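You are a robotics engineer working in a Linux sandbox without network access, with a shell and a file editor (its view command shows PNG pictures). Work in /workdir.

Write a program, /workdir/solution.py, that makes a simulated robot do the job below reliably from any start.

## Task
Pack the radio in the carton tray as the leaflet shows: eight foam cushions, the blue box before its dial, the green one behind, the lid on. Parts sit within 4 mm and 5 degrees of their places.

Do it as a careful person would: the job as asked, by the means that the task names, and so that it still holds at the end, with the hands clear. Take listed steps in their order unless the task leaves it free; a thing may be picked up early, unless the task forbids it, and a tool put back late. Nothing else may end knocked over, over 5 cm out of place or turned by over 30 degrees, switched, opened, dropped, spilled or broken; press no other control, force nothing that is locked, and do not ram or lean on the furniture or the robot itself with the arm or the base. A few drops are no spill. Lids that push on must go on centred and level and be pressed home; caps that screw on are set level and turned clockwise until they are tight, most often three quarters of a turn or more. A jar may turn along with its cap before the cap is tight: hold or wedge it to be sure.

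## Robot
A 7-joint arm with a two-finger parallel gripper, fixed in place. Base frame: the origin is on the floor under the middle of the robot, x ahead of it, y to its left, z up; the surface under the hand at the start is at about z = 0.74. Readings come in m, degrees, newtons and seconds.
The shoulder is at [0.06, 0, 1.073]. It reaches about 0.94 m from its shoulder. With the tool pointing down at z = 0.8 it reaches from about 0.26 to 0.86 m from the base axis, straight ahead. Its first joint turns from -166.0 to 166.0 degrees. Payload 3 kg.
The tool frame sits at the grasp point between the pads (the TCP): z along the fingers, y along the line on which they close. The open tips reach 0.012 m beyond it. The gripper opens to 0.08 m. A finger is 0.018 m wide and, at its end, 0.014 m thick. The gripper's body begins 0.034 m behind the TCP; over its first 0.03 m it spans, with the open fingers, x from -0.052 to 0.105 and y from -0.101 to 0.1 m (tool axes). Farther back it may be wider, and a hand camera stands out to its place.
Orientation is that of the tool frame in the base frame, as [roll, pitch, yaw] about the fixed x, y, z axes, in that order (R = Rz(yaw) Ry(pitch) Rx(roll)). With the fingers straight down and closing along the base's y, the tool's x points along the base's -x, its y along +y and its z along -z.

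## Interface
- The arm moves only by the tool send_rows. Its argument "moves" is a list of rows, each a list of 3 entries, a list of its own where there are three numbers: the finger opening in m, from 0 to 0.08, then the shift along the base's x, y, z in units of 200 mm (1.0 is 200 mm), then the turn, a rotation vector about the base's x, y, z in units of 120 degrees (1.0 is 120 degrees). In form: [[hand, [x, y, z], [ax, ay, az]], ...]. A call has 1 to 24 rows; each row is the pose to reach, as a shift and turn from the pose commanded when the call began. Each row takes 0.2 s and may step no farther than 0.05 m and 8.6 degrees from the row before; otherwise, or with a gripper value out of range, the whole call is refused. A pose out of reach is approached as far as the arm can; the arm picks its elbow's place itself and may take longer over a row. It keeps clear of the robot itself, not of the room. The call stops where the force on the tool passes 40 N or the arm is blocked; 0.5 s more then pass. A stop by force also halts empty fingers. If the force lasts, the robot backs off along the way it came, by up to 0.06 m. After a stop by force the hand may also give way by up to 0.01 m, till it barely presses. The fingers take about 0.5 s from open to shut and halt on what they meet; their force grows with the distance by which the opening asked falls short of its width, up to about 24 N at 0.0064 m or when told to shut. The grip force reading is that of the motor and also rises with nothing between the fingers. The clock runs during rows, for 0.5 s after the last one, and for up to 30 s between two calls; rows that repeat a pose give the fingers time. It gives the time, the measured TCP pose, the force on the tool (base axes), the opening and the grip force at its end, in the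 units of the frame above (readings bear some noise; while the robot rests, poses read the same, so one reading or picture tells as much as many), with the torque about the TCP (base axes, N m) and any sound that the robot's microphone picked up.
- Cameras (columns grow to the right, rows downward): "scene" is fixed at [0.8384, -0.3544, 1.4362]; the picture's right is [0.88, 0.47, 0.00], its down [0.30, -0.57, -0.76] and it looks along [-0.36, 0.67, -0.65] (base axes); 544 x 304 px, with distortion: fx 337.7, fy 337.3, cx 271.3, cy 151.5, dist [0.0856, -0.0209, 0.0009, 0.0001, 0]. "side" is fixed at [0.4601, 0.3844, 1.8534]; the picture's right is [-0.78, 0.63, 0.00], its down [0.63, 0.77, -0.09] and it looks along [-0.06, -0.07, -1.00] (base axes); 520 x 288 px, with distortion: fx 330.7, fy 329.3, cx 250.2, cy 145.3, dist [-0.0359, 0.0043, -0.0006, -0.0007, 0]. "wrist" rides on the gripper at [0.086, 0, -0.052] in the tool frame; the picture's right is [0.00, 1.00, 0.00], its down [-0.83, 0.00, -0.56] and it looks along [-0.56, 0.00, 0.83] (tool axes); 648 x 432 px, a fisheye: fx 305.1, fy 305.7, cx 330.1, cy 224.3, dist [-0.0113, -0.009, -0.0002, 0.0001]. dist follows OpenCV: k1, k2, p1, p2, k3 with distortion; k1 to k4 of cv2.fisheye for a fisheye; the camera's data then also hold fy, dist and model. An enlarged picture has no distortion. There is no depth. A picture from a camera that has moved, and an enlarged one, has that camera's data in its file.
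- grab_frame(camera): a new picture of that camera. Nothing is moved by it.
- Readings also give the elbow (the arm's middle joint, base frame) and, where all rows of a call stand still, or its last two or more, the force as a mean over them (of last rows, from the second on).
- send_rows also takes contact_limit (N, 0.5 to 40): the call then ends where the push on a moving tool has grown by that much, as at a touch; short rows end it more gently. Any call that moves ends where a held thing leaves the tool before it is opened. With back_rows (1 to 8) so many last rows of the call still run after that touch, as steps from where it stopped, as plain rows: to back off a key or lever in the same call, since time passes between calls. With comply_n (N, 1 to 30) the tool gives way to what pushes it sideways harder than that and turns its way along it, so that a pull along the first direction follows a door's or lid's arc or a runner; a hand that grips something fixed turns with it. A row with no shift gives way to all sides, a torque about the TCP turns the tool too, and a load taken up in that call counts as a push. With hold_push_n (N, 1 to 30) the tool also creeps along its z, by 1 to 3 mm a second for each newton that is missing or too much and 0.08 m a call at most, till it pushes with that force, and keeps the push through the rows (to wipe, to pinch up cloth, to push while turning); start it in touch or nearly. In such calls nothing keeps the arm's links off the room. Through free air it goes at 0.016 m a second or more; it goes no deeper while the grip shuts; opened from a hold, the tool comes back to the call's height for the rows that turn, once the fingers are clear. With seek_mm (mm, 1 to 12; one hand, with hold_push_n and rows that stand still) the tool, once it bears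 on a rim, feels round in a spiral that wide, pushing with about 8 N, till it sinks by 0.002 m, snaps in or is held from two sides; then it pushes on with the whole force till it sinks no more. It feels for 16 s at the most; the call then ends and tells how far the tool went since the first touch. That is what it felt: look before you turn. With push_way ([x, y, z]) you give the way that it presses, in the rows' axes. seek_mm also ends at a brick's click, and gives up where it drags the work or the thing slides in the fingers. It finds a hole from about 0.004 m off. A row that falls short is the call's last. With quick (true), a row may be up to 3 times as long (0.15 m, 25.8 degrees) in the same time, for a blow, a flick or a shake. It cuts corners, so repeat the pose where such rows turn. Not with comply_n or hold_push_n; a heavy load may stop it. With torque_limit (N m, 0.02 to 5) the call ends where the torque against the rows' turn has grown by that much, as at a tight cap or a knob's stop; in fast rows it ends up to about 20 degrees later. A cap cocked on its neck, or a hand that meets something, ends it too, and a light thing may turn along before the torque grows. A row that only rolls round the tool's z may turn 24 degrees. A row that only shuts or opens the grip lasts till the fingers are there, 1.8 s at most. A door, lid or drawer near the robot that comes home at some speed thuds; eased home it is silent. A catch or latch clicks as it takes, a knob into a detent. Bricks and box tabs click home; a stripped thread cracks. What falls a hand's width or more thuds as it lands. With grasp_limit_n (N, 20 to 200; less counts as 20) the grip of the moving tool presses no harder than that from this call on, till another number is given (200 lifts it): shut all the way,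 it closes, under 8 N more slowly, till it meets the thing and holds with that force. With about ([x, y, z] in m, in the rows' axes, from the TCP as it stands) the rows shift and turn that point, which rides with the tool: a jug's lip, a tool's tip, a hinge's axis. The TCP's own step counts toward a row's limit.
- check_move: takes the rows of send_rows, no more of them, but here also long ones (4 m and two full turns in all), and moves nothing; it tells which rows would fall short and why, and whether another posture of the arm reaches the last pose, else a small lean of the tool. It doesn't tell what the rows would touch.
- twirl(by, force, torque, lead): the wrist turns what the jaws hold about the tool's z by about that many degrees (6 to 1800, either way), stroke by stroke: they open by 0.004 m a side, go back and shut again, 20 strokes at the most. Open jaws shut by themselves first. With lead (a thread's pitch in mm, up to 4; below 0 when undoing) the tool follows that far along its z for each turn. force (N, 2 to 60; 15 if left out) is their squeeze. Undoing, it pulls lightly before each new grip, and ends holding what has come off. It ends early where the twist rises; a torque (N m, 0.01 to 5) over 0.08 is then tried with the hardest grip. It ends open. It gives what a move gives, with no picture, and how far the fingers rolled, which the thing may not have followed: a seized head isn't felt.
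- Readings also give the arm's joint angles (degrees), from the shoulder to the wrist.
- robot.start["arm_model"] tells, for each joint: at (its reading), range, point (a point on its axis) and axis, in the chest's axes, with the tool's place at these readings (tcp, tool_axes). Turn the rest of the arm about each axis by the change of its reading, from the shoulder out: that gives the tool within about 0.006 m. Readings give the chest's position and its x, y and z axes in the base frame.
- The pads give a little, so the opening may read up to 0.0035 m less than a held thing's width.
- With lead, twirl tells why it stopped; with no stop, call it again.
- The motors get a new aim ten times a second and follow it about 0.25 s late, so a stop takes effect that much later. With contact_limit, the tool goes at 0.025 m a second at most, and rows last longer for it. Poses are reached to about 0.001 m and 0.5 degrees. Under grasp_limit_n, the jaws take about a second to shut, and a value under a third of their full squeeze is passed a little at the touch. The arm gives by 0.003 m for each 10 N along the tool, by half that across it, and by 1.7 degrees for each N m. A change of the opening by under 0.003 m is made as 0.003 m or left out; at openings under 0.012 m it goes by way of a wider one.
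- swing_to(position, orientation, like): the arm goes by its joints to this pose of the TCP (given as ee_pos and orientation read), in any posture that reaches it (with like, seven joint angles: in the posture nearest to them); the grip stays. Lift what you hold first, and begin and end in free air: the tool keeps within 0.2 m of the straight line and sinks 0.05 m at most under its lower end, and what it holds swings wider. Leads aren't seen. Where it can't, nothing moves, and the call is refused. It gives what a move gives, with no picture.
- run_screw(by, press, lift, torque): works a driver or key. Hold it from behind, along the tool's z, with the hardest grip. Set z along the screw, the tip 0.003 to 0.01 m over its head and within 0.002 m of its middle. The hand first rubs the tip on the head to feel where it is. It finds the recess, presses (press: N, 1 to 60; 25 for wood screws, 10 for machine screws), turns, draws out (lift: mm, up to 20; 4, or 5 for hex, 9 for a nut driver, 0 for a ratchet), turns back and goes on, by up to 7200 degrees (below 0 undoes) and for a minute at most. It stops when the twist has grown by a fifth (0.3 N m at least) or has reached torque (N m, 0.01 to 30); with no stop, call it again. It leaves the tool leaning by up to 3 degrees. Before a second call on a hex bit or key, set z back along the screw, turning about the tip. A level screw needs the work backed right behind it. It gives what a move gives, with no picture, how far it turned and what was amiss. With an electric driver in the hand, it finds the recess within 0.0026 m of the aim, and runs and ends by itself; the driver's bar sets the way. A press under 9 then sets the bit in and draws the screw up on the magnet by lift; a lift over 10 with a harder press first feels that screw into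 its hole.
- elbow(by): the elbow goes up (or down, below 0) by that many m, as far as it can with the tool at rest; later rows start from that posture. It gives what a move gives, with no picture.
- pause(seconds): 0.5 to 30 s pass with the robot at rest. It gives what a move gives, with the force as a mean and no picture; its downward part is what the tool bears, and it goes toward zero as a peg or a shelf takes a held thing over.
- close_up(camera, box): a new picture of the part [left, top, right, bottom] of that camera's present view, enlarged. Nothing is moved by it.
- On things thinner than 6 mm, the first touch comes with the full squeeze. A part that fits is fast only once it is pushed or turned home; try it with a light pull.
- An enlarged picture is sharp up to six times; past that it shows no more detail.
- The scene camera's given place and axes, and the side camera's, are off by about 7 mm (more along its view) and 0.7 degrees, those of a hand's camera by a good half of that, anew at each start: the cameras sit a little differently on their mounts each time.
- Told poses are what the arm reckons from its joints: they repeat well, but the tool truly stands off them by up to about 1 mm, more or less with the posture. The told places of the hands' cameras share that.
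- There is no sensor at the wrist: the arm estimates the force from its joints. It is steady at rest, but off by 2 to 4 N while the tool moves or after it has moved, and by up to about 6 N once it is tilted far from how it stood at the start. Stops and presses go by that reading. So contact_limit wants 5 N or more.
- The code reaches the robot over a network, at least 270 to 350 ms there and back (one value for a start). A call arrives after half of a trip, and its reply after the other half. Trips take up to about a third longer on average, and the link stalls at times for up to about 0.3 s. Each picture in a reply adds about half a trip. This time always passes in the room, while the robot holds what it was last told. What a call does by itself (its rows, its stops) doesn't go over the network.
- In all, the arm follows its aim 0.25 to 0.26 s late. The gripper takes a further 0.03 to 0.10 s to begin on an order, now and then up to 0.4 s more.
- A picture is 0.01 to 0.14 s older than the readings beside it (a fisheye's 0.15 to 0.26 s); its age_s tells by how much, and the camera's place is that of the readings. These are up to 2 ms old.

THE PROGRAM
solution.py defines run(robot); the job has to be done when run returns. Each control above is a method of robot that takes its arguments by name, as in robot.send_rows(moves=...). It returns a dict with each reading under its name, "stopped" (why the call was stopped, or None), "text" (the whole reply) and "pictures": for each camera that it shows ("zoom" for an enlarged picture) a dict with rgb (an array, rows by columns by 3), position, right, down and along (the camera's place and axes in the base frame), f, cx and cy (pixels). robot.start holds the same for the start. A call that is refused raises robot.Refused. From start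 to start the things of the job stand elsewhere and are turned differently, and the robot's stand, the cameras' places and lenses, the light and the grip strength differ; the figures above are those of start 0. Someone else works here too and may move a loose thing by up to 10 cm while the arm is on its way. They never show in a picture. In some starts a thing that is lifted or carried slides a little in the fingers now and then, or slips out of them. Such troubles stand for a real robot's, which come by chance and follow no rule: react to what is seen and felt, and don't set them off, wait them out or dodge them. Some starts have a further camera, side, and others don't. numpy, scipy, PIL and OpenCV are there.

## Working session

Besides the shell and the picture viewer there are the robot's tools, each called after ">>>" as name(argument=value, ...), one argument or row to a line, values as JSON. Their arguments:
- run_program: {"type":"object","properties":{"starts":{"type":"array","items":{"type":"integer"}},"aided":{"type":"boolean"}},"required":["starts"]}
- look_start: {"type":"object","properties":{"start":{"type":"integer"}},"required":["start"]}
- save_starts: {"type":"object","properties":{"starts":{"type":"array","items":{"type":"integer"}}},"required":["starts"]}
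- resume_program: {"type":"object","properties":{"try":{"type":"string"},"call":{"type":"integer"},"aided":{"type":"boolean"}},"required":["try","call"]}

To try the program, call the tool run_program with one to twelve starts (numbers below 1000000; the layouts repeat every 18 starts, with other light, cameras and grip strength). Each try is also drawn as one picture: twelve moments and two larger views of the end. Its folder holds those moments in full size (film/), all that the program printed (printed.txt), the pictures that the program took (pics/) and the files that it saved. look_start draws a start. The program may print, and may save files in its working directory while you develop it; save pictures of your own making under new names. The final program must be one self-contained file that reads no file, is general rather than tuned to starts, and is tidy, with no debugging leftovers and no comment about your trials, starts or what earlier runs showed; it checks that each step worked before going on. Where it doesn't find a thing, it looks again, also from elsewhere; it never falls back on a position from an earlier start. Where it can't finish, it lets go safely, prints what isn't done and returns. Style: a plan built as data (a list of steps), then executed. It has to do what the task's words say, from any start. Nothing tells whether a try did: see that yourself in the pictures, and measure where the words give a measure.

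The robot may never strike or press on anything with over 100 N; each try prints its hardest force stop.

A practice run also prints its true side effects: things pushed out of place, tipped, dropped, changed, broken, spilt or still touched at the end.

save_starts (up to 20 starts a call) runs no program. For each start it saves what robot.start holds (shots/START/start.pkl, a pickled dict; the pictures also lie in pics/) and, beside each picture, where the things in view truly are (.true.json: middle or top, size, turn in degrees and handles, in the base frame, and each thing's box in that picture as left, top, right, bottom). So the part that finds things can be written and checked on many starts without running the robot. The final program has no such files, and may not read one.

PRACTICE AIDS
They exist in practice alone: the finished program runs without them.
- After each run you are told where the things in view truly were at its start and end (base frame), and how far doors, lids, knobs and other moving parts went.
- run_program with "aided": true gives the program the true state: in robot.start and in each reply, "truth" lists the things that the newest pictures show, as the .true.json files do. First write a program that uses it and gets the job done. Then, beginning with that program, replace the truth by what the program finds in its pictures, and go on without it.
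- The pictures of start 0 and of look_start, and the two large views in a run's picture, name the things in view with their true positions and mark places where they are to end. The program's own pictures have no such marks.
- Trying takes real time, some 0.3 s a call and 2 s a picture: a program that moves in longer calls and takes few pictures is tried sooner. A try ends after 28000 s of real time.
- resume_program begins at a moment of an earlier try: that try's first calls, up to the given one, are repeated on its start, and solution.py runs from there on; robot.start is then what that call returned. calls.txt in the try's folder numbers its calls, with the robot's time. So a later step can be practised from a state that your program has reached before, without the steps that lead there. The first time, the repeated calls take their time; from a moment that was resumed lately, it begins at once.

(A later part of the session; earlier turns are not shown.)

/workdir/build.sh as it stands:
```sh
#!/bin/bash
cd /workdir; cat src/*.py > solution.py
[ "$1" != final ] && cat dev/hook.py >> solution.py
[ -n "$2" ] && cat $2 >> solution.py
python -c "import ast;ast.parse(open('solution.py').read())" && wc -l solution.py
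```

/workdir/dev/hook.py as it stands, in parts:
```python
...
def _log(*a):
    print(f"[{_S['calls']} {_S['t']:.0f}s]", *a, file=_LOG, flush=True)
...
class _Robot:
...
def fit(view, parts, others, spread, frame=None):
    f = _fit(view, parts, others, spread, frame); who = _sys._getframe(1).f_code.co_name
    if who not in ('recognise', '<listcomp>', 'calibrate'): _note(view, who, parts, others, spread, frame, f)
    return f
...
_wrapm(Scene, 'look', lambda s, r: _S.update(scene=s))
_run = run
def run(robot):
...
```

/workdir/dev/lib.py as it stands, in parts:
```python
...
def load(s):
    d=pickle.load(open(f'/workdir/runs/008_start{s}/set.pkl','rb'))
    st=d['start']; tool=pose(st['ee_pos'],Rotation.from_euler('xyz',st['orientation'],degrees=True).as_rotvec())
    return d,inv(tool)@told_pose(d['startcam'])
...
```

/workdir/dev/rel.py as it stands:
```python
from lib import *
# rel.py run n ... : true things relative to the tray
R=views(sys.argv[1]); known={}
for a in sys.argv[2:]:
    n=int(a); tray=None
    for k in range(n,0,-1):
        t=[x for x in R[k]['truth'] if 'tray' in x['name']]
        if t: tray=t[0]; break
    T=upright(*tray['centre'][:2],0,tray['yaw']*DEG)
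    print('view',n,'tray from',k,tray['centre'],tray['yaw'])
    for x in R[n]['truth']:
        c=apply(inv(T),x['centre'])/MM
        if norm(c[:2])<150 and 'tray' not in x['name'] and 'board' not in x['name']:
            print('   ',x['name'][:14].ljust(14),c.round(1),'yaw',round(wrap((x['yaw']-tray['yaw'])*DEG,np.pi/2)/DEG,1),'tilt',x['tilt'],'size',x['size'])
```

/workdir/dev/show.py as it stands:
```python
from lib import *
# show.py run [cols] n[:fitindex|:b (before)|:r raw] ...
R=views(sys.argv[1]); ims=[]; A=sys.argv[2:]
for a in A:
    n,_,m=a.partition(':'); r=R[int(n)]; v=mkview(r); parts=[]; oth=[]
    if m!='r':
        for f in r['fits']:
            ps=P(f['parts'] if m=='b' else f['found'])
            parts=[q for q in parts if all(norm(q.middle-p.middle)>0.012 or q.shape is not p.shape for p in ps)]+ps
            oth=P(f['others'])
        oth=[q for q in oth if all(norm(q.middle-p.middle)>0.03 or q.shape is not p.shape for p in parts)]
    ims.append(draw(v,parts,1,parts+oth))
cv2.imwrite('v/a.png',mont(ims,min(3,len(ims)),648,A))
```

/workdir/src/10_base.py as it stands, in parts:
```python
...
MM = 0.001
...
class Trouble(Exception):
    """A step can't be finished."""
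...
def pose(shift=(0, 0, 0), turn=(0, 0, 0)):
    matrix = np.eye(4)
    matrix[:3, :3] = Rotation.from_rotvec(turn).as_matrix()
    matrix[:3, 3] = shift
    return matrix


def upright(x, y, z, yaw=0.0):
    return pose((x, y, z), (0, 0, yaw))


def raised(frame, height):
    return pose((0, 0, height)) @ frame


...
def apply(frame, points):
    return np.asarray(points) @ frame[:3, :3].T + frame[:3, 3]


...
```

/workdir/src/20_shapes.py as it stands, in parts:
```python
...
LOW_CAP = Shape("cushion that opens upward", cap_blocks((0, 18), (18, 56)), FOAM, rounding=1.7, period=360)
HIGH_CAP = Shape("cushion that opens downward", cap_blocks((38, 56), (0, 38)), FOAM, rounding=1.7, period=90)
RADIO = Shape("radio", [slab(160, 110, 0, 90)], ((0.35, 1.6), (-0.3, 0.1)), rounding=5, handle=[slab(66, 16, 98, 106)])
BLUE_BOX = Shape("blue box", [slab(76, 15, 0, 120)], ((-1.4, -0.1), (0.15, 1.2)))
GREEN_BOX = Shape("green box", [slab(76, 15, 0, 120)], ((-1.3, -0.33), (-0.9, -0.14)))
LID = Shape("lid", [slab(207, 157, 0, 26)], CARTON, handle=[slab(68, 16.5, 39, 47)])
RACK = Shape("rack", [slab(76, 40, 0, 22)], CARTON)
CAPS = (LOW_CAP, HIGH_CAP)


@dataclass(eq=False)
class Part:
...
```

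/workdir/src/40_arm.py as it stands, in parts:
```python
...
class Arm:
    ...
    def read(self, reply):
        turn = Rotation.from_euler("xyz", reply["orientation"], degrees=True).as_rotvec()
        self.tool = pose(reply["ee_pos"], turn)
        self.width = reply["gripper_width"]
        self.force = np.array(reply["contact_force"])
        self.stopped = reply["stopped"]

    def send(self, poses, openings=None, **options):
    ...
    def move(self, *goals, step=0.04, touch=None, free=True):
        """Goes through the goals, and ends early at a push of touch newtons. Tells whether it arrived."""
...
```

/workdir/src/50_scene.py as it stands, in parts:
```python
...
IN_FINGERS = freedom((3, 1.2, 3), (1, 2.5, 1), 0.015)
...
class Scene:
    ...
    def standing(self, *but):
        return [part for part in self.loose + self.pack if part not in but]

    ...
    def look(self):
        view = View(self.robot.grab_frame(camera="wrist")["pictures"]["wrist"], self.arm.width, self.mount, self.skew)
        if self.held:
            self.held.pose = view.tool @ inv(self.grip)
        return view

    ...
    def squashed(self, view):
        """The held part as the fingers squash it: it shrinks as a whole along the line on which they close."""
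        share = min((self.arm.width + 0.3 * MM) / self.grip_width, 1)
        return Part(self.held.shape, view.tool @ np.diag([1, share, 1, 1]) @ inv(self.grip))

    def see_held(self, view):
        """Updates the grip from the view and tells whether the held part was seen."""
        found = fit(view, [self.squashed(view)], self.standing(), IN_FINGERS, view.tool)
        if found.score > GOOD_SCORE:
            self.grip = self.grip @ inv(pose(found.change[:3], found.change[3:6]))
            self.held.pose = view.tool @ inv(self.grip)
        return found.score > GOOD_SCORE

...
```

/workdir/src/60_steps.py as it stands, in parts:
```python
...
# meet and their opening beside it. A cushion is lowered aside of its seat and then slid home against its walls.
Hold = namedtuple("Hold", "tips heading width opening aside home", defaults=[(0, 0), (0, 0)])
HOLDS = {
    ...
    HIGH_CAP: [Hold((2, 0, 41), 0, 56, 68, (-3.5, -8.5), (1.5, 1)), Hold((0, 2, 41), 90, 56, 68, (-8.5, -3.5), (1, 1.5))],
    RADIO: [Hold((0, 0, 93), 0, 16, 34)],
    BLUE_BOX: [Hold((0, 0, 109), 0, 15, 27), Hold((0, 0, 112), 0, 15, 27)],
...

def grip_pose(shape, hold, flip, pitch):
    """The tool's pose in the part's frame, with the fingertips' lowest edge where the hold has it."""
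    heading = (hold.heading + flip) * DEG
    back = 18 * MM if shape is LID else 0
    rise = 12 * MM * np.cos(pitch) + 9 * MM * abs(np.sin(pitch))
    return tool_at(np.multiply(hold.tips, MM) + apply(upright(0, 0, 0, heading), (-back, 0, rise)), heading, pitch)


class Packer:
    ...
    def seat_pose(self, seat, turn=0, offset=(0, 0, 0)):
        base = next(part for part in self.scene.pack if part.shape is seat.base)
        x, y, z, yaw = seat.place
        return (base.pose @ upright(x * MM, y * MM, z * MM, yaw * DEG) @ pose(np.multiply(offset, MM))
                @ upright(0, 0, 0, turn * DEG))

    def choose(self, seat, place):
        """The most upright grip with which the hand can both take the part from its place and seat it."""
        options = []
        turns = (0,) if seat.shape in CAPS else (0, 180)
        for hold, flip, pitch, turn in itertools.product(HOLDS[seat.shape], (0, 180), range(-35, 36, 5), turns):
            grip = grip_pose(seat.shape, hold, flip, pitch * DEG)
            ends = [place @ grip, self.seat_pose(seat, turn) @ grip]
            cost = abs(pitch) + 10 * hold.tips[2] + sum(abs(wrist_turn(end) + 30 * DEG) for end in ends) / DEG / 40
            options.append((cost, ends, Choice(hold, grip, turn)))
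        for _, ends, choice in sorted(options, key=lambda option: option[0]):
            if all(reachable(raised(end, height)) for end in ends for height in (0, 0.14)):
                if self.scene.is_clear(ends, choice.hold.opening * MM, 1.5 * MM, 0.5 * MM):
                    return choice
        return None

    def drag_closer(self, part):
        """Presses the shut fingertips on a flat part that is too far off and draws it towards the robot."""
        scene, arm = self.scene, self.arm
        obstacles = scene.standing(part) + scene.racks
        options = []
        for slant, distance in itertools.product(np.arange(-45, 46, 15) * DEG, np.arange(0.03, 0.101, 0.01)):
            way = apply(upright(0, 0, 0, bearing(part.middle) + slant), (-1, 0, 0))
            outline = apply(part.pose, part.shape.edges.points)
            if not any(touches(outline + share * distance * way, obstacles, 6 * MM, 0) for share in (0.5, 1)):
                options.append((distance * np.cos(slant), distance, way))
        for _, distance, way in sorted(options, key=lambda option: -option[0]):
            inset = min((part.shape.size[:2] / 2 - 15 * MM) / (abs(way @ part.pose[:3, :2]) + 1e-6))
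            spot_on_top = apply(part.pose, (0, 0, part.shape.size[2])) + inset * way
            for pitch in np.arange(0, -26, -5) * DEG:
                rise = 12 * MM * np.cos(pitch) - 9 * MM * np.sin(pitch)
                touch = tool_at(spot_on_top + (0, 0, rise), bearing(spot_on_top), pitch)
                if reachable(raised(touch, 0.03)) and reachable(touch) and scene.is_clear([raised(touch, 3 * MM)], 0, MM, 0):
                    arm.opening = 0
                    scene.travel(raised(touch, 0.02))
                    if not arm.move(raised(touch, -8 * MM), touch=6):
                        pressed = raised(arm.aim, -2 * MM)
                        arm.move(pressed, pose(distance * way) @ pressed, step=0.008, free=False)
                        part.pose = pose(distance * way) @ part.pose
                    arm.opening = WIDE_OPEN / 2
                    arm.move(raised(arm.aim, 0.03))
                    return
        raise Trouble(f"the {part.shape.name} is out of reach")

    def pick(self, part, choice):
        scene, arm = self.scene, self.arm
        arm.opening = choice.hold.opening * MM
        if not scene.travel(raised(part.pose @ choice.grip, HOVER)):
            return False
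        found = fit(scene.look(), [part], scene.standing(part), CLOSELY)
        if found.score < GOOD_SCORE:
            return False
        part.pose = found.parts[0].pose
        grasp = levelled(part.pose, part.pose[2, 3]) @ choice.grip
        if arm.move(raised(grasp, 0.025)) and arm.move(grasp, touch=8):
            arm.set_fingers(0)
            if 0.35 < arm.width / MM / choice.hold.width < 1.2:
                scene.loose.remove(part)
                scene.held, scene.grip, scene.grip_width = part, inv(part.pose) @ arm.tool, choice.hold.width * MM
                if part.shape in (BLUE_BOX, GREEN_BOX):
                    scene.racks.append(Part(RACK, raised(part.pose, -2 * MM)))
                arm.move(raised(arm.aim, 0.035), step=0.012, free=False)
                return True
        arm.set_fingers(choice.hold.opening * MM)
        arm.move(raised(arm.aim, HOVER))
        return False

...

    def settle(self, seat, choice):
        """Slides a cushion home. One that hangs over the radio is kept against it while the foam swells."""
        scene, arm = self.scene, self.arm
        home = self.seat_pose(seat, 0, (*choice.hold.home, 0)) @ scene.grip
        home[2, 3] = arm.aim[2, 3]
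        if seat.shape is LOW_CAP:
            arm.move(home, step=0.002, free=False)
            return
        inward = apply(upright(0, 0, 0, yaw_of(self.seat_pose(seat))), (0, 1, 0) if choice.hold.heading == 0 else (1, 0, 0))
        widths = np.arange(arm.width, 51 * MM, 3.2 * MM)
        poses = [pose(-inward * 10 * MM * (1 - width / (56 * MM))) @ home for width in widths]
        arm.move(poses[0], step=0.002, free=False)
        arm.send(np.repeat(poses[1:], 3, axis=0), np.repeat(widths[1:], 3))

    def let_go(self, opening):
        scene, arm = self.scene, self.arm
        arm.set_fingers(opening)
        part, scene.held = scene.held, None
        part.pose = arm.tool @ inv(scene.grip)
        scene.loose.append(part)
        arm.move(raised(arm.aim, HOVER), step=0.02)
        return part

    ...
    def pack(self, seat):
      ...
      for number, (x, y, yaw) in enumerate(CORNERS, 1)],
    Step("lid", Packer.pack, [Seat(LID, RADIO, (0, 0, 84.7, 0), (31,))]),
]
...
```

```bash
cd /workdir && python - <<'E'
p='src/20_shapes.py'; s=open(p).read()
s=s.replace("CAPS = (LOW_CAP, HIGH_CAP)\n","CAPS = (LOW_CAP, HIGH_CAP)\nBOXES = (BLUE_BOX, GREEN_BOX)\n")
open(p,'w').write(s)
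p='src/50_scene.py'; s=open(p).read()
s=s.replace('''        """The held part as the fingers squash it: it shrinks as a whole along the line on which they close."""
        share = min((self.arm.width + 0.3 * MM) / self.grip_width, 1)
''','''        """The held part as it looks: a soft one shrinks as a whole along the line on which the fingers close."""
        share = min((self.arm.width + 0.3 * MM) / self.grip_width, 1) if self.held.shape in CAPS + BOXES else 1
''')
s=s.replace("found = fit(view, [self.squashed(view)], self.standing(), IN_FINGERS, view.tool)","""spread = IN_FINGERS if self.held.shape in CAPS + BOXES else np.r_[IN_FINGERS[:6], 1e-5]
        found = fit(view, [self.squashed(view)], self.standing(), spread, view.tool)""")
open(p,'w').write(s)
p='src/60_steps.py'; s=open(p).read()
old=s[s.index("    def settle(self"):s.index("    def let_go")]
new='''    def settle(self, seat, choice):
        """Slides a cushion home. One that hangs over the radio is kept against it while the foam swells."""
        scene, arm = self.scene, self.arm

        def tool_for(along, across):
            offset = (across, along, 0) if choice.hold.heading else (along, across, 0)
            tool = self.seat_pose(seat, 0, offset) @ scene.grip
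            return raised(tool, arm.aim[2, 3] - tool[2, 3])

        if seat.shape is LOW_CAP:
            arm.move(tool_for(-2, -2), step=0.002, free=False)
            return
        widths = np.linspace(arm.width / MM, 48, 7)
        stages = [(0, 0.5 - 10 * (1 - width / 56), width) for width in widths] + [(4, -1, 48), (4, -1, 62), (4, 4.3, 62), (4, 0, 62)]
        arm.move(tool_for(*stages[0][:2]), step=0.002, free=False)
        for some in (stages[1:7], stages[7:]):
            arm.send([tool_for(along, across) for along, across, _ in some for _ in range(4)],
                     [width * MM for *_, width in some for _ in range(4)])

'''
s=s.replace(old,new)
old=s[s.index("Hold = namedtuple"):s.index("    RADIO: [Hold")]
new='''Hold = namedtuple("Hold", "tips heading width opening aside", defaults=[(0, 0)])
HOLDS = {
    LOW_CAP: [Hold((10, -19, 38), 0, 18, 32, (3.5, 0)), Hold((-19, 10, 38), 90, 18, 32, (0, 3.5))],
    HIGH_CAP: [Hold((2, 0, 41), 0, 56, 68, (-3.5, -8.5)), Hold((0, 2, 41), 90, 56, 68, (-8.5, -3.5))],
'''
s=s.replace(old,new)
s=s.replace("    back = 18 * MM if shape is LID else 0\n","").replace("apply(upright(0, 0, 0, heading), (-back, 0, rise))","(0, 0, rise)").replace("def grip_pose(shape, hold","def grip_pose(hold").replace("grip_pose(seat.shape, hold","grip_pose(hold")
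s=s.replace("if part.shape in (BLUE_BOX, GREEN_BOX):","if part.shape in BOXES:")
s=s.replace("(0, 0, 84.7, 0), (31,))","(0, 0, 84.7, 0), (42,))")
open(p,'w').write(s)

p='dev/hook.py'; s=open(p).read()
s=s[:s.index("_run = run")]+'''import os as _os, json as _json
_SH = {x.name: x for x in list(globals().values()) if isinstance(x, Shape)}
def _save(packer, number):
    sc = packer.scene; pk = lambda P: [(p.shape.name, p.pose.copy()) for p in P]
    _pickle.dump(dict(call=_S['calls'], mount=sc.mount, skew=sc.skew, loose=pk(sc.loose), pack=pk(sc.pack), racks=pk(sc.racks), arm={k: v for k, v in vars(sc.arm).items() if k != 'robot'}, number=number), open(f'state{number}.pkl', 'wb'))
    _log('STEP', number, PLAN_NAMES[number])
PLAN_NAMES = [step.name for step in PLAN]
def _wrap_step(number, step):
    def action(packer, *a):
        st = _S.get('resume')
        if st and number < st['number']: return
        if st and number == st['number']:
            sc = packer.scene; up = lambda L: [Part(_SH[n], p) for n, p in L]
            sc.mount, sc.skew, sc.loose, sc.pack, sc.racks = st['mount'], st['skew'], up(st['loose']), up(st['pack']), up(st['racks']); vars(sc.arm).update(st['arm'])
        _save(packer, number); _S['packer'] = packer
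        if number == _S.get('until'): raise Trouble('dev stop')
        return _S.get('override', {}).get(number, step.action)(packer, *a)
    return step._replace(action=action)
PLAN = [_wrap_step(n, step) for n, step in enumerate(PLAN)]
_run = run
def run(robot):
    t = _time.time()
    try:
        r = _Robot(robot)
        if robot.start['t'] > 1:
            _S['resume'] = _pickle.load(open(RESUME, 'rb')); r.start = dict(robot.start, **r.grab_frame(camera='wrist'))
        _run(r)
    except Exception: _tb.print_exc(file=_LOG); print(_tb.format_exc()[-600:])
    _log('END real', round(_time.time() - t), 'cpu', round(_time.process_time()))
    _pickle.dump(_S['views'], open('views.pkl', 'wb'))
'''
open(p,'w').write(s)
E
echo "_S['until']=13" > /tmp/x.py; ./build.sh dev /tmp/x.py; grep -n "Step(" src/60_steps.py | cut -c1-80
```

```text
1074 solution.py
245:    Step("find the tray", Packer.find_tray),
246:    *[Step(f"low cushion {number}", Packer.pack, [Seat(LOW_CAP, TRAY, (71.3 
248:    Step("radio", Packer.pack, [Seat(RADIO, TRAY, (0, 0, 21.7, 0), (46,))]),
249:    Step("find the dial", Packer.find_dial),
250:    Step("blue box", Packer.pack, [Seat(BLUE_BOX, RADIO, (0, -64.5, -18, 0),
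251:    Step("green box", Packer.pack, [Seat(GREEN_BOX, RADIO, (0, 64.5, -18, 18
252:    *[Step(f"high cushion {number}", Packer.pack, [Seat(HIGH_CAP, RADIO, (70
254:    Step("lid", Packer.pack, [Seat(LID, RADIO, (0, 0, 84.7, 0), (42,))]),
```

>>> run_program(
  starts=[0,7],
  aided=true,
)

```text
start 0: the program ran to its end; ended at 513 s after 239 calls; force stops 0; side effects: none; picture: runs/016_start0/film.png
truly, at the start (base frame, m): shallow carton tray middle [0.51, 0.381, 0.757], turned 83.0 degrees; foam cushion cap middle [0.125, 0.545, 0.777], turned -43.0 degrees; foam cushion cap middle [0.192, 0.483, 0.777], turned 47.0 degrees; foam cushion cap middle [0.26, 0.421, 0.777], turned 137.0 degrees; foam cushion cap middle [0.328, 0.494, 0.777], turned -133.0 degrees; foam cushion cap middle [0.26, 0.556, 0.777], turned 179.0 degrees; foam cushion cap middle [0.193, 0.619, 0.777], turned -87.0 degrees; foam cushion cap middle [0.328, 0.63, 0.777], turned 5.0 degrees; foam cushion cap middle [0.396, 0.567, 0.777], turned 91.0 degrees; red table radio middle [0.565, 0.143, 0.802], turned 37.0 degrees; blue lead box middle [0.682, 0.042, 0.811], turned 44.0 degrees; green aerial box middle [0.712, 0.01, 0.811], turned 44.0 degrees; carton lid with a handle middle [0.757, 0.224, 0.773], turned -46.0 degrees; board for foam cushions middle [0.274, 0.571, 0.744], turned -43.0 degrees; leaflet for the packed radio middle [0.694, 0.586, 0.873], turned -46.0 degrees
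truly, at the end (base frame, m): shallow carton tray middle [0.509, 0.377, 0.757], turned 83.0 degrees; foam cushion cap middle [0.455, 0.312, 0.772], turned -7.0 degrees; foam cushion cap middle [0.472, 0.453, 0.772], turned -97.0 degrees; foam cushion cap middle [0.564, 0.442, 0.772], turned 173.0 degrees; foam cushion cap middle [0.546, 0.301, 0.772], turned 83.0 degrees; foam cushion cap middle [0.474, 0.452, 0.842], turned 103.0 degrees; foam cushion cap middle [0.457, 0.312, 0.842], turned 95.0 degrees; foam cushion cap middle [0.564, 0.441, 0.842], turned 131.0 degrees; foam cushion cap middle [0.547, 0.301, 0.842], turned 115.0 degrees; red table radio middle [0.51, 0.376, 0.815], turned 83.0 degrees; blue lead box middle [0.575, 0.368, 0.804], turned 83.0 degrees; green aerial box middle [0.447, 0.383, 0.804], turned 83.0 degrees; carton lid with a handle middle [0.757, 0.224, 0.773], turned -46.0 degrees; board for the radio middle [0.71, 0.165, 0.755], turned -46.0 degrees; board for foam cushions middle [0.274, 0.571, 0.744], turned -43.0 degrees; leaflet for the packed radio middle [0.694, 0.586, 0.873], turned -46.0 degrees
Stopped because dev stop. Not done: lid

start 7: the program ran to its end; ended at 596 s after 291 calls; force stops 0; side effects: none; picture: runs/016_start7/film.png
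truly, at the start (base frame, m): shallow carton tray middle [0.612, 0.395, 0.757], turned 29.0 degrees; foam cushion cap middle [0.258, 0.552, 0.777], turned -37.0 degrees; foam cushion cap middle [0.332, 0.496, 0.777], turned 53.0 degrees; foam cushion cap middle [0.405, 0.441, 0.777], turned 143.0 degrees; foam cushion cap middle [0.465, 0.52, 0.777], turned -127.0 degrees; foam cushion cap middle [0.392, 0.576, 0.777], turned -175.0 degrees; foam cushion cap middle [0.319, 0.631, 0.777], turned -81.0 degrees; foam cushion cap middle [0.452, 0.655, 0.777], turned 11.0 degrees; foam cushion cap middle [0.526, 0.6, 0.777], turned 97.0 degrees; red table radio middle [0.766, 0.1, 0.802], turned -50.0 degrees; blue lead box middle [0.842, 0.01, 0.811], turned 40.0 degrees; green aerial box middle [0.87, -0.024, 0.811], turned 40.0 degrees; carton lid with a handle middle [0.927, 0.187, 0.773], turned -50.0 degrees
truly, at the end (base frame, m): shallow carton tray middle [0.614, 0.394, 0.757], turned 29.0 degrees; foam cushion cap middle [0.529, 0.399, 0.772], turned -60.0 degrees; foam cushion cap middle [0.653, 0.469, 0.772], turned -151.0 degrees; foam cushion cap middle [0.575, 0.319, 0.772], turned 29.0 degrees; foam cushion cap middle [0.698, 0.389, 0.772], turned 119.0 degrees; foam cushion cap middle [0.879, 0.364, 0.768], turned -32.0 degrees; foam cushion cap middle [0.53, 0.399, 0.842], turned 10.0 degrees; foam cushion cap middle [0.654, 0.468, 0.842], turned -1.0 degrees; foam cushion cap middle [0.631, 0.282, 0.768], turned 120.0 degrees; red table radio middle [0.615, 0.393, 0.815], turned 29.0 degrees; blue lead box middle [0.646, 0.338, 0.804], turned 29.0 degrees; green aerial box middle [0.583, 0.45, 0.804], turned 29.0 degrees; carton lid with a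 handle middle [0.927, 0.187, 0.773], turned -50.0 degrees; board for foam cushions middle [0.404, 0.592, 0.744], turned -37.0 degrees; leaflet for the packed radio middle [0.858, 0.57, 0.873], turned -45.0 degrees
Stopped because dev stop. Not done: lid
```

```bash
cd /workdir && grep -E "SEATED high" runs/016_start0/log.txt | cut -c1-100; awk '/STEP 9/{f=1} f' runs/016_start7/log.txt | grep -v "see_pack" | cut -c1-150
```

```text
[178 378s] SEATED high True [ 0.5 -0.4  0. ][ 0.   0.  -1.5]
[200 428s] SEATED high True [ 0.4 -1.   0. ][ 0.   0.  -1.9]
[220 470s] SEATED high True [-0.9 -0.6  0. ][0. 0. 0.]
[239 513s] SEATED high True [-0.1  0.7  0. ][ 0.   0.  -0.2]
[207 414s] STEP 9 high cushion 1
[209 417s]   v69 inspect highx1 0.81/149 moved [-3.6 -5.9  3.9][0.1 0.7 0.7] vs [-1.1 -0.4 -0.4] yaw -13.6 tilt 0.7/90
[209 417s] CHOOSE high (-70.1, -45.1, 52, 0) (90, 'head -134 pitch 0')
[211 422s]   v70 pick highx1 0.84/116 moved [0.  0.3 0.2][ 0.3 -0.3  0.1] vs [-0.8 -0.4 -0.2] yaw -13.5 tilt 0.6/90
[214 427s] fingers 0 -> 25.9 F [0.9 0.6 0.9]
[216 429s]   v71 see_held highx1 0.76/108 moved [ 0.3  0.4 -0.4][ 0.4 -0.5 -0.4]-0 
[219 438s]   v72 see_held highx1 0.69/102 moved [-0.1  0.2  0.1][-0.2  0.2 -0.3]0 
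[221 442s] send_rows STOP row 3: touch [566.8 317.9 868.2] F [-0.5, 0.2, 0.0] w 0.0258 []
[221 442s] lower True [-8.1 -3.3  0.4][-0.  -0.2  0.1] [-0.5  0.2  0. ]
[225 456s] fingers 68 -> 67.5 F [-0.5 -0.1 -0.4]
[227 457s]   v73 is_seated highx1 0.84/116 moved [ 1.4 -2.4  0.2][ 0.1  0.  -0.4] vs [-0.3  0.5 -0.1] yaw 15.1 tilt 0.1/90
[227 457s] SEATED high True [1.  0.8 0. ][ 0.  0. -0.]
[227 457s] STEP 10 high cushion 2
[229 461s]   v74 inspect highx1 0.79/149 moved [-7.8  1.2  3.5][0.7 0.7 0.7] vs [-1.2 -0.7 -0.3] yaw -39.2 tilt 1.0/90
[229 461s] CHOOSE high (70.1, -45.1, 52, 90) (90, 'head 128 pitch 0')
[232 468s]   v75 pick highx1 0.78/123 moved [ 0.  -0.   0.4][-0.4 -0.4  0.3] vs [-1.2 -0.4  0.1] yaw -38.9 tilt 0.4/90
[235 474s] fingers 0 -> 26.6 F [-2.   1.8 -0.5]
[237 476s]   v76 see_held highx1 0.71/118 moved [ 1.   0.3 -0.7][ 0.1 -0.3 -1. ]-0 
[240 485s]   v77 see_held highx1 0.74/119 moved [ 0.1  0.  -0.1][-0.1  0.6 -0.2]0 
[242 490s] send_rows STOP row 3: touch [701.9 382.6 867.8] F [-0.7, 0.4, 1.4] w 0.0256 []
[242 490s] lower True [-8.7 -3.9  0.7][-0.2 -0.1 -0.1] [-0.7  0.4  1.4]
[246 503s] fingers 68 -> 67.5 F [-0.6  1.1 -1.1]
[248 505s]   v78 is_seated highx1 0.86/88 moved [ 1.1 -2.5  0.3][-0.1  0.  -0.3] vs [-0.5 -0.1 -0. ] yaw -29.0 tilt 0.1/90
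[248 505s] SEATED high True [0.7 0.4 0. ][ 0.   0.  -0.3]
[248 505s] STEP 11 high cushion 3
[250 510s]   v79 inspect highx1 0.79/150 moved [ 6.7 -4.4  1.4][-0.8 -0.7  0.5] vs [-0.2  0.5 -0.3] yaw 38.0 tilt 1.1/90
[250 510s] CHOOSE high (70.1, 45.1, 52, 180) (90, 'head -51 pitch 0')
[252 514s]   v80 pick highx1 0.82/123 moved [-0.5  0.   0.1][0.2 0.5 0.1] vs [ 0.   0.3 -0.2] yaw 38.1 tilt 0.7/90
[255 519s] fingers 0 -> 26.6 F [-0.1  0.5  2.6]
[257 521s]   v81 see_held highx1 0.78/119 moved [-0.5  0.3 -0.6][ 0.   1.  -0.6]-0 
[259 526s]   v82 see_held highx1 0.74/119 moved [ 0.   0.2 -0.1][ 0.   0.2 -0.4]-0 
[261 531s] lower True [-9.1 -3.5  0. ][0.2 0.1 0. ] [-0.4 -0.8  2.2]
[265 544s] fingers 68 -> 68.0 F [-0.8  1.2 -0.6]
[267 545s]   v83 is_seated highx1 0.84/93 moved [ 0.2 -3.9 -0.1][-0.1 -0.  -0.4] vs [-1.3  0.3 -0.4] yaw 16.8 tilt 0.1/90
[267 545s] SEATED high True [ 0.  -0.9  0. ][ 0.   0.  -0.1]
[267 545s] STEP 12 high cushion 4
[269 550s]   v84 inspect highx1 0.78/149 moved [1.  7.1 3.6][ 1.  -0.6  0.9] vs [-1.2 -0.3  0.3] yaw -29.4 tilt 1.1/90
[269 550s] CHOOSE high (-70.1, 45.1, 52, 270) (90, 'head 31 pitch 0')
[271 554s]   v85 pick highx1 0.88/116 moved [ 0.5  0.4 -0.3][-0.1  0.4 -0.6] vs [-1.1  0.6  0. ] yaw -30.0 tilt 0.9/90
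[274 559s] fingers 0 -> 27.2 F [-1.   1.3  2.4]
[276 561s]   v86 see_held highx1 0.75/106 moved [ 1.1  0.1 -0.6][-0.  -0.1 -0.9]1 
[279 568s]   v87 see_held highx1 0.79/103 moved [-1.  -0.1  0. ][ 0.1  1.7 -0.3]1 
[281 573s] lower True [-8.8 -3.4 -0.3][-0.1  0.2  0.2] [-2.   0.2  2.8]
[285 586s] fingers 68 -> 68.2 F [-0.8  1.2 -0.1]
[291 595s]   v90 is_seated highx1 0.84/116 moved [ 2.  -3.8 -0.3][ 0.1  0.  -1.6] vs [ 0.1  0.1 -0.6] yaw 17.5 tilt 0.1/90
[291 595s] SEATED high True [-1.3  1.   0. ][ 0.   0.  -2.4]
[291 595s] STEP 13 lid
[291 595s] END real 555 cpu 58
```

```bash
cd /workdir && python dev/rel.py 016_start7 78 82 83 87 88 | grep -E "view|84[0-9]|83[0-9]|radi|76[0-9]" | cut -c1-90; python dev/show.py 016_start7 78 82 83 87 88 89; grep -E "STEP|SEATED|heard|left" runs/016_start7/log.txt | head -24 | cut -c1-140
```

```text
view 78 tray from 78 [0.612, 0.395, 0.757] 29.0
    foam cushion c [ 69.3 -44.1 842. ] yaw 29.0 tilt 90 size [0.056, 0.056, 0.056]
    foam cushion c [-70.8 -43.1 842. ] yaw 21.0 tilt 90 size [0.056, 0.056, 0.056]
    red table radi [ -0.4   1.4 815. ] yaw 0.0 tilt 0 size [0.16, 0.11, 0.106]
view 82 tray from 82 [0.612, 0.395, 0.757] 29.0
    foam cushion c [ 69.3 -44.1 842. ] yaw 29.0 tilt 90 size [0.056, 0.056, 0.056]
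    foam cushion c [-70.8 -43.1 842. ] yaw 21.0 tilt 90 size [0.056, 0.056, 0.056]
    red table radi [ -0.4   1.4 815. ] yaw 0.0 tilt 0 size [0.16, 0.11, 0.106]
view 83 tray from 83 [0.612, 0.395, 0.757] 29.0
    foam cushion c [ 68.8 -45.  842. ] yaw -24.0 tilt 90 size [0.056, 0.056, 0.056]
    foam cushion c [ 70.4  44.5 842. ] yaw -17.0 tilt 90 size [0.056, 0.056, 0.056]
    foam cushion c [-71.3 -44.  842. ] yaw -28.0 tilt 90 size [0.056, 0.056, 0.056]
    red table radi [ -0.9   0.5 815. ] yaw -1.0 tilt 0 size [0.16, 0.11, 0.106]
view 87 tray from 87 [0.612, 0.395, 0.757] 29.0
    foam cushion c [ 68.8 -45.  842. ] yaw -24.0 tilt 90 size [0.056, 0.056, 0.056]
    foam cushion c [ 70.4  44.5 842. ] yaw -17.0 tilt 90 size [0.056, 0.056, 0.056]
    foam cushion c [-71.3 -44.  842. ] yaw -28.0 tilt 90 size [0.056, 0.056, 0.056]
    red table radi [ -0.9   0.5 815. ] yaw -1.0 tilt 0 size [0.16, 0.11, 0.106]
view 88 tray from 88 [0.614, 0.394, 0.757] 29.0
    foam cushion c [-71.   45.1 842. ] yaw -19.0 tilt 90 size [0.056, 0.056, 0.056]
    foam cushion c [ 70.9  45.3 842. ] yaw -30.0 tilt 90 size [0.056, 0.056, 0.056]
    foam cushion c [ -39.4 -106.2  768. ] yaw 1.0 tilt 90 size [0.056, 0.056, 0.056]
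    red table radi [  0.4  -1.4 815. ] yaw 0.0 tilt 0 size [0.16, 0.11, 0.106]
[0 0s] STEP 0 find the tray
[28 87s] STEP 1 low cushion 1
[46 121s] SEATED low True [ 0.5 -0.1  0. ][0.  0.  0.1]
[46 121s] STEP 2 low cushion 2
[64 154s] SEATED low True [0.2 0.5 0. ][0.  0.  0.1]
[64 154s] STEP 3 low cushion 3
[82 185s] SEATED low True [0.2 0.1 0. ][0. 0. 0.]
[82 185s] STEP 4 low cushion 4
[100 216s] SEATED low True [-0.1  0.2  0. ][0.  0.  0.2]
[100 216s] STEP 5 radio
[116 244s] SEATED radio True [-0.1  0.5  0. ][0.  0.  0.2]
[116 244s] STEP 6 find the dial
[121 258s] STEP 7 blue box
[141 294s] SEATED blue box True [ 1.7 -0.   0. ][ 0.   0.  -0.4]
[141 294s] STEP 8 green box
[165 339s] SEATED green box False [ 0.1 -0.1  1.5][ 0.  -0.1  0.3]
[188 380s] SEATED green box False [-0.2 -0.5  1.8][-0.1  0.4 -0.1]
[207 414s] SEATED green box True [ 2.9 -0.5  0. ][ 0.   0.  -0.6]
[207 414s] STEP 9 high cushion 1
[227 457s] SEATED high True [1.  0.8 0. ][ 0.  0. -0.]
[227 457s] STEP 10 high cushion 2
[248 505s] SEATED high True [0.7 0.4 0. ][ 0.   0.  -0.3]
[248 505s] STEP 11 high cushion 3
[267 545s] SEATED high True [ 0.  -0.9  0. ][ 0.   0.  -0.1]
```

View /workdir/v/a.png

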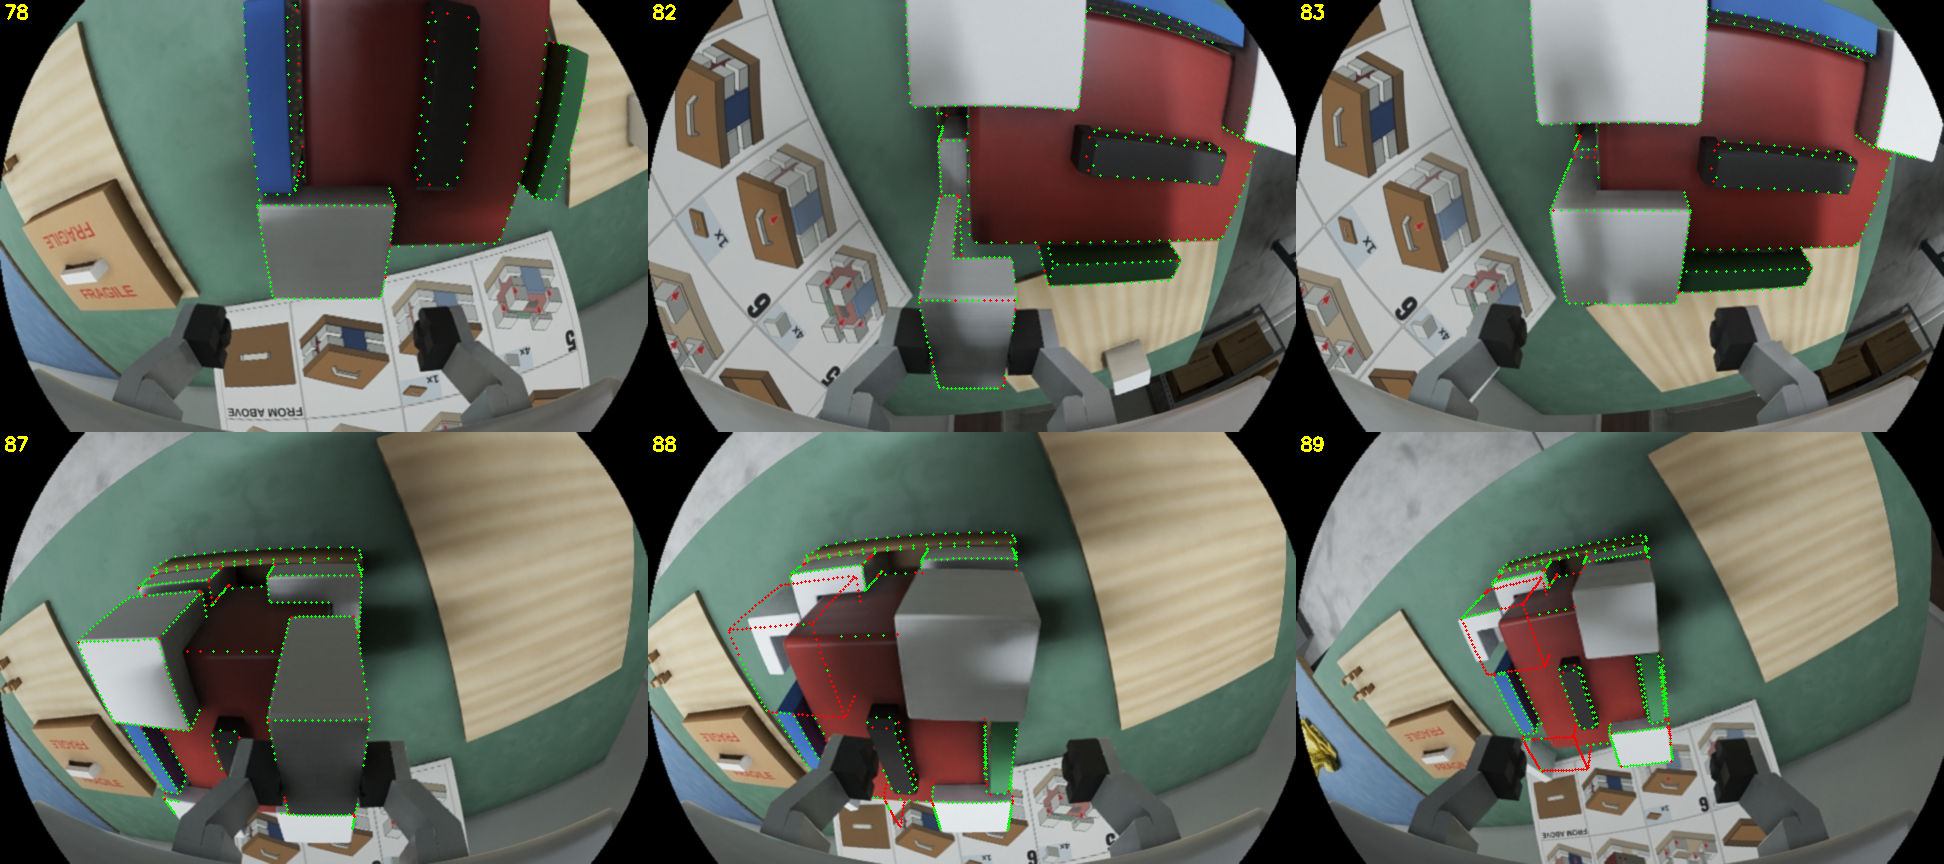

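```bash
cd /workdir && cat > /tmp/x.py <<'E'
RESUME='/workdir/runs/016_start7/state12.pkl'; _S['until']=13
def _peek(self, tag):
    v=self.scene.look(); T=self.scene.pack[0].pose
    L=[(x['name'][:4], (apply(inv(T), x['centre'])/MM).round(1).tolist(), x['tilt']) for x in _S['truth'] if ('radio' in x['name'] and 'red' in x['name']) or 'tray' in x['name'][-5:] or ('cushion cap' in x['name'] and x['centre'][2]>0.8)]
    _log(tag, f'w {self.arm.width*1000:.1f}', self.arm.force, L)
def settle(self, seat, choice):
    scene, arm = self.scene, self.arm
    def tool_for(along, across):
        offset = (across, along, 0) if choice.hold.heading else (along, across, 0)
        tool = self.seat_pose(seat, 0, offset) @ scene.grip
        return raised(tool, arm.aim[2, 3] - tool[2, 3])
    widths = np.linspace(arm.width / MM, 48, 7)
    stages = [(0, 0.5 - 10 * (1 - width / 56), width) for width in widths] + [(4, -1, 48), (4, -1, 62), (4, 4.3, 62), (4, 0, 62)]
    _peek(self,'before')
    arm.move(tool_for(*stages[0][:2]), step=0.002, free=False); _peek(self,'in')
    for a,c,w in stages[1:]:
        arm.send([tool_for(a,c)]*4,[w*MM]*4); _peek(self,f'{a} {c:.1f} {w:.0f}')
Packer.settle=settle
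E
./build.sh dev /tmp/x.py
```

```text
1091 solution.py
```

>>> resume_program(
  try="016_start7",
  call=267,
  aided=true,
)

```text
start 7: the program ran to its end; ended at 603 s after 41 calls; force stops 0; side effects: none; picture: runs/017_start7/film.png
truly, at the start (base frame, m): shallow carton tray middle [0.612, 0.395, 0.757], turned 29.0 degrees; foam cushion cap middle [0.258, 0.552, 0.777], turned -37.0 degrees; foam cushion cap middle [0.332, 0.496, 0.777], turned 53.0 degrees; foam cushion cap middle [0.405, 0.441, 0.777], turned 143.0 degrees; foam cushion cap middle [0.465, 0.52, 0.777], turned -127.0 degrees; foam cushion cap middle [0.392, 0.576, 0.777], turned -175.0 degrees; foam cushion cap middle [0.319, 0.631, 0.777], turned -81.0 degrees; foam cushion cap middle [0.452, 0.655, 0.777], turned 11.0 degrees; foam cushion cap middle [0.526, 0.6, 0.777], turned 97.0 degrees; red table radio middle [0.766, 0.1, 0.802], turned -50.0 degrees; blue lead box middle [0.842, 0.01, 0.811], turned 40.0 degrees; green aerial box middle [0.87, -0.024, 0.811], turned 40.0 degrees; carton lid with a handle middle [0.927, 0.187, 0.773], turned -50.0 degrees
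truly, at the end (base frame, m): shallow carton tray middle [0.613, 0.395, 0.757], turned 29.0 degrees; foam cushion cap middle [0.529, 0.401, 0.772], turned -61.0 degrees; foam cushion cap middle [0.653, 0.469, 0.772], turned -151.0 degrees; foam cushion cap middle [0.573, 0.32, 0.772], turned 29.0 degrees; foam cushion cap middle [0.697, 0.389, 0.772], turned 119.0 degrees; foam cushion cap middle [0.697, 0.389, 0.842], turned 119.0 degrees; foam cushion cap middle [0.531, 0.4, 0.842], turned 102.0 degrees; foam cushion cap middle [0.654, 0.468, 0.842], turned 120.0 degrees; foam cushion cap middle [0.574, 0.321, 0.842], turned 106.0 degrees; red table radio middle [0.614, 0.394, 0.815], turned 29.0 degrees; blue lead box middle [0.645, 0.339, 0.804], turned 29.0 degrees; green aerial box middle [0.584, 0.452, 0.804], turned 29.0 degrees; carton lid with a handle middle [0.927, 0.187, 0.773], turned -50.0 degrees; board for foam cushions middle [0.404, 0.592, 0.744], turned -37.0 degrees; leaflet for the packed radio middle [0.858, 0.57, 0.873], turned -45.0 degrees
Stopped because dev stop. Not done: lid
```

```bash
cd /workdir && grep -v see_pack runs/017_start7/log.txt | sed "s/'shal'/T/;s/'foam'/c/g;s/'red '/R/;s/, 842.0//g;s/\.0\b//g" | cut -c1-220
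```

```text
[1 0s] STEP 12 high cushion 4
[3 550s]   v1 inspect highx1 0.78/149 moved [1.6 7.2 3.3][ 1.  -0.7 -0. ] vs [-1.   0.1  0.1] yaw -30.4 tilt 1.2/90
[3 550s] CHOOSE high (-70.1, 45.1, 52, 270) (90, 'head 30 pitch 0')
[5 554s]   v2 pick highx1 0.88/116 moved [-0.3  0.4 -0.2][-0.   0.6  0.5] vs [-1.3  0.4 -0.1] yaw -29.9 tilt 0.9/90
[8 560s] fingers 0 -> 26.9 F [-1.5  1.1  4. ]
[10 561s]   v3 see_held highx1 0.76/108 moved [ 1.9  0.  -0.7][-0.1 -0.1 -0.5]0 
[13 568s]   v4 see_held highx1 0.79/103 moved [-1.3 -0.   0.2][ 0.   2.1 -0.3]1 
[15 573s] lower True [-8.8 -3.5  0.2][-0.2  0.1  0. ] [-1.3  0.3  2.3]
[16 573s] before w 25.6 [-1.3  0.3  2.3] [(T, [0.6, -0.6, 17], 0), (c, [69.4, -45.6, 101], 90), (c, [-72.9, 52.5, 101], 90), (c, [70, 44.4, 101], 90), (c, [-70.6, -44.7, 101], 90), (R, [-0.3, -0.2, 74], 0)]
[18 575s] in w 25.4 [-3.2  1.8  0.8] [(T, [0.6, -0.6, 17], 0), (c, [70.7, -47.4, 100], 90), (c, [-69.9, 49.7, 100], 90), (c, [71.8, 43.4, 100], 90), (c, [-70.2, -46.1, 100], 90), (R, [0.6, -0.6, 73], 0)]
[20 578s] 0 -4.3 29 w 31.4 [-1.5  1.1  1.9] [(T, [0.6, -0.6, 17], 0), (c, [71.2, -46.5, 101], 90), (c, [-69.5, 48.4, 101], 90), (c, [71.8, 43.4, 101], 90), (c, [-69.4, -46.5, 101], 90), (R, [1.4, -1.1, 74], 0)]
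[22 580s] 0 -3.6 33 w 33.9 [-1.6  2.9 -0.3] [(T, [0.6, -0.6, 17], 0), (c, [71.2, -46.5, 102], 90), (c, [-69.5, 48.4, 102], 90), (c, [71.8, 43.4, 102], 90), (c, [-69.4, -46.5, 102], 90), (R, [1, -2, 75], 0)]
[24 582s] 0 -2.9 37 w 37.9 [-1.1  3.1 -1.3] [(T, [0.6, -0.6, 17], 0), (c, [71.2, -46.5, 102], 90), (c, [-70, 47.5, 102], 90), (c, [71.8, 43.4, 102], 90), (c, [-69.4, -46.5, 102], 90), (R, [1, -2, 75], 0)]
[26 585s] 0 -2.3 41 w 41 [-0.9  1.5  0.5] [(T, [1.4, -1.1, 17], 0), (c, [70.7, -47.4, 102], 90), (c, [-69.1, 47, 102], 89), (c, [71.3, 42.5, 102], 90), (c, [-69.8, -47.4, 102], 90), (R, [1, -2, 75], 0)]
[28 588s] 0 -1.6 44 w 45.4 [-1.7  1.5  1. ] [(T, [1.4, -1.1, 17], 0), (c, [70.7, -47.4, 102], 90), (c, [-69.6, 46.1, 102], 90), (c, [71.8, 43.4, 102], 90), (c, [-69.4, -46.5, 102], 90), (R, [1, -2, 75], 0)]
[30 590s] 0 -0.9 48 w 49.4 [-1.5  0.6 -0.1] [(T, [1.4, -1.1, 17], 0), (c, [70.7, -47.4, 102], 90), (c, [-69.2, 44.8, 102], 90), (c, [71.8, 43.4, 102], 90), (c, [-69.4, -46.5, 102], 90), (R, [1, -2, 75], 0)]
[32 592s] 4 -1 48 w 47.7 [-2.9  2.3 -0.4] [(T, [1.4, -1.1, 17], 0), (c, [72.1, -47, 102], 90), (c, [-67.8, 45.2, 102], 90), (c, [72.6, 42.9, 102], 90), (c, [-68.5, -47, 102], 90), (R, [1.8, -2.5, 75], 0)]
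[34 595s] 4 -1 62 w 62.1 [-1.6  2.  -0.9] [(T, [1.4, -1.1, 17], 0), (c, [72.1, -47, 102], 90), (c, [-67.8, 45.2, 102], 90), (c, [72.6, 42.9, 102], 90), (c, [-68.5, -47, 102], 90), (R, [1.8, -2.5, 75], 0)]
[36 597s] 4 4.3 62 w 62.1 [-1.9  1.7  0.6] [(T, [1.4, -1.1, 17], 0), (c, [72.1, -47, 102], 90), (c, [-67.9, 42.9, 102], 90), (c, [72.6, 42.9, 102], 90), (c, [-68.5, -47, 102], 90), (R, [1.8, -2.5, 75], 0)]
[38 599s] 4 0 62 w 62.1 [ 0.2 -1.   0.7] [(T, [1.4, -1.1, 17], 0), (c, [72.1, -47, 102], 90), (c, [-67.9, 42.9, 102], 90), (c, [72.6, 42.9, 102], 90), (c, [-68.5, -47, 102], 90), (R, [1.8, -2.5, 75], 0)]
[39 601s] fingers 68 -> 68 F [ 0.1 -1.   0.7]
[41 602s]   v17 is_seated highx1 0.84/116 moved [ 1.3 -2.4  0.1][0.  0.  0.1] vs [-0.4 -0.  -0.2] yaw 17.2 tilt 0.1/90
[41 602s] SEATED high True [-0.1  1.1  0. ][0.  0.  0.1]
[41 602s] STEP 13 lid
[41 602s] END real 98 cpu 3
```

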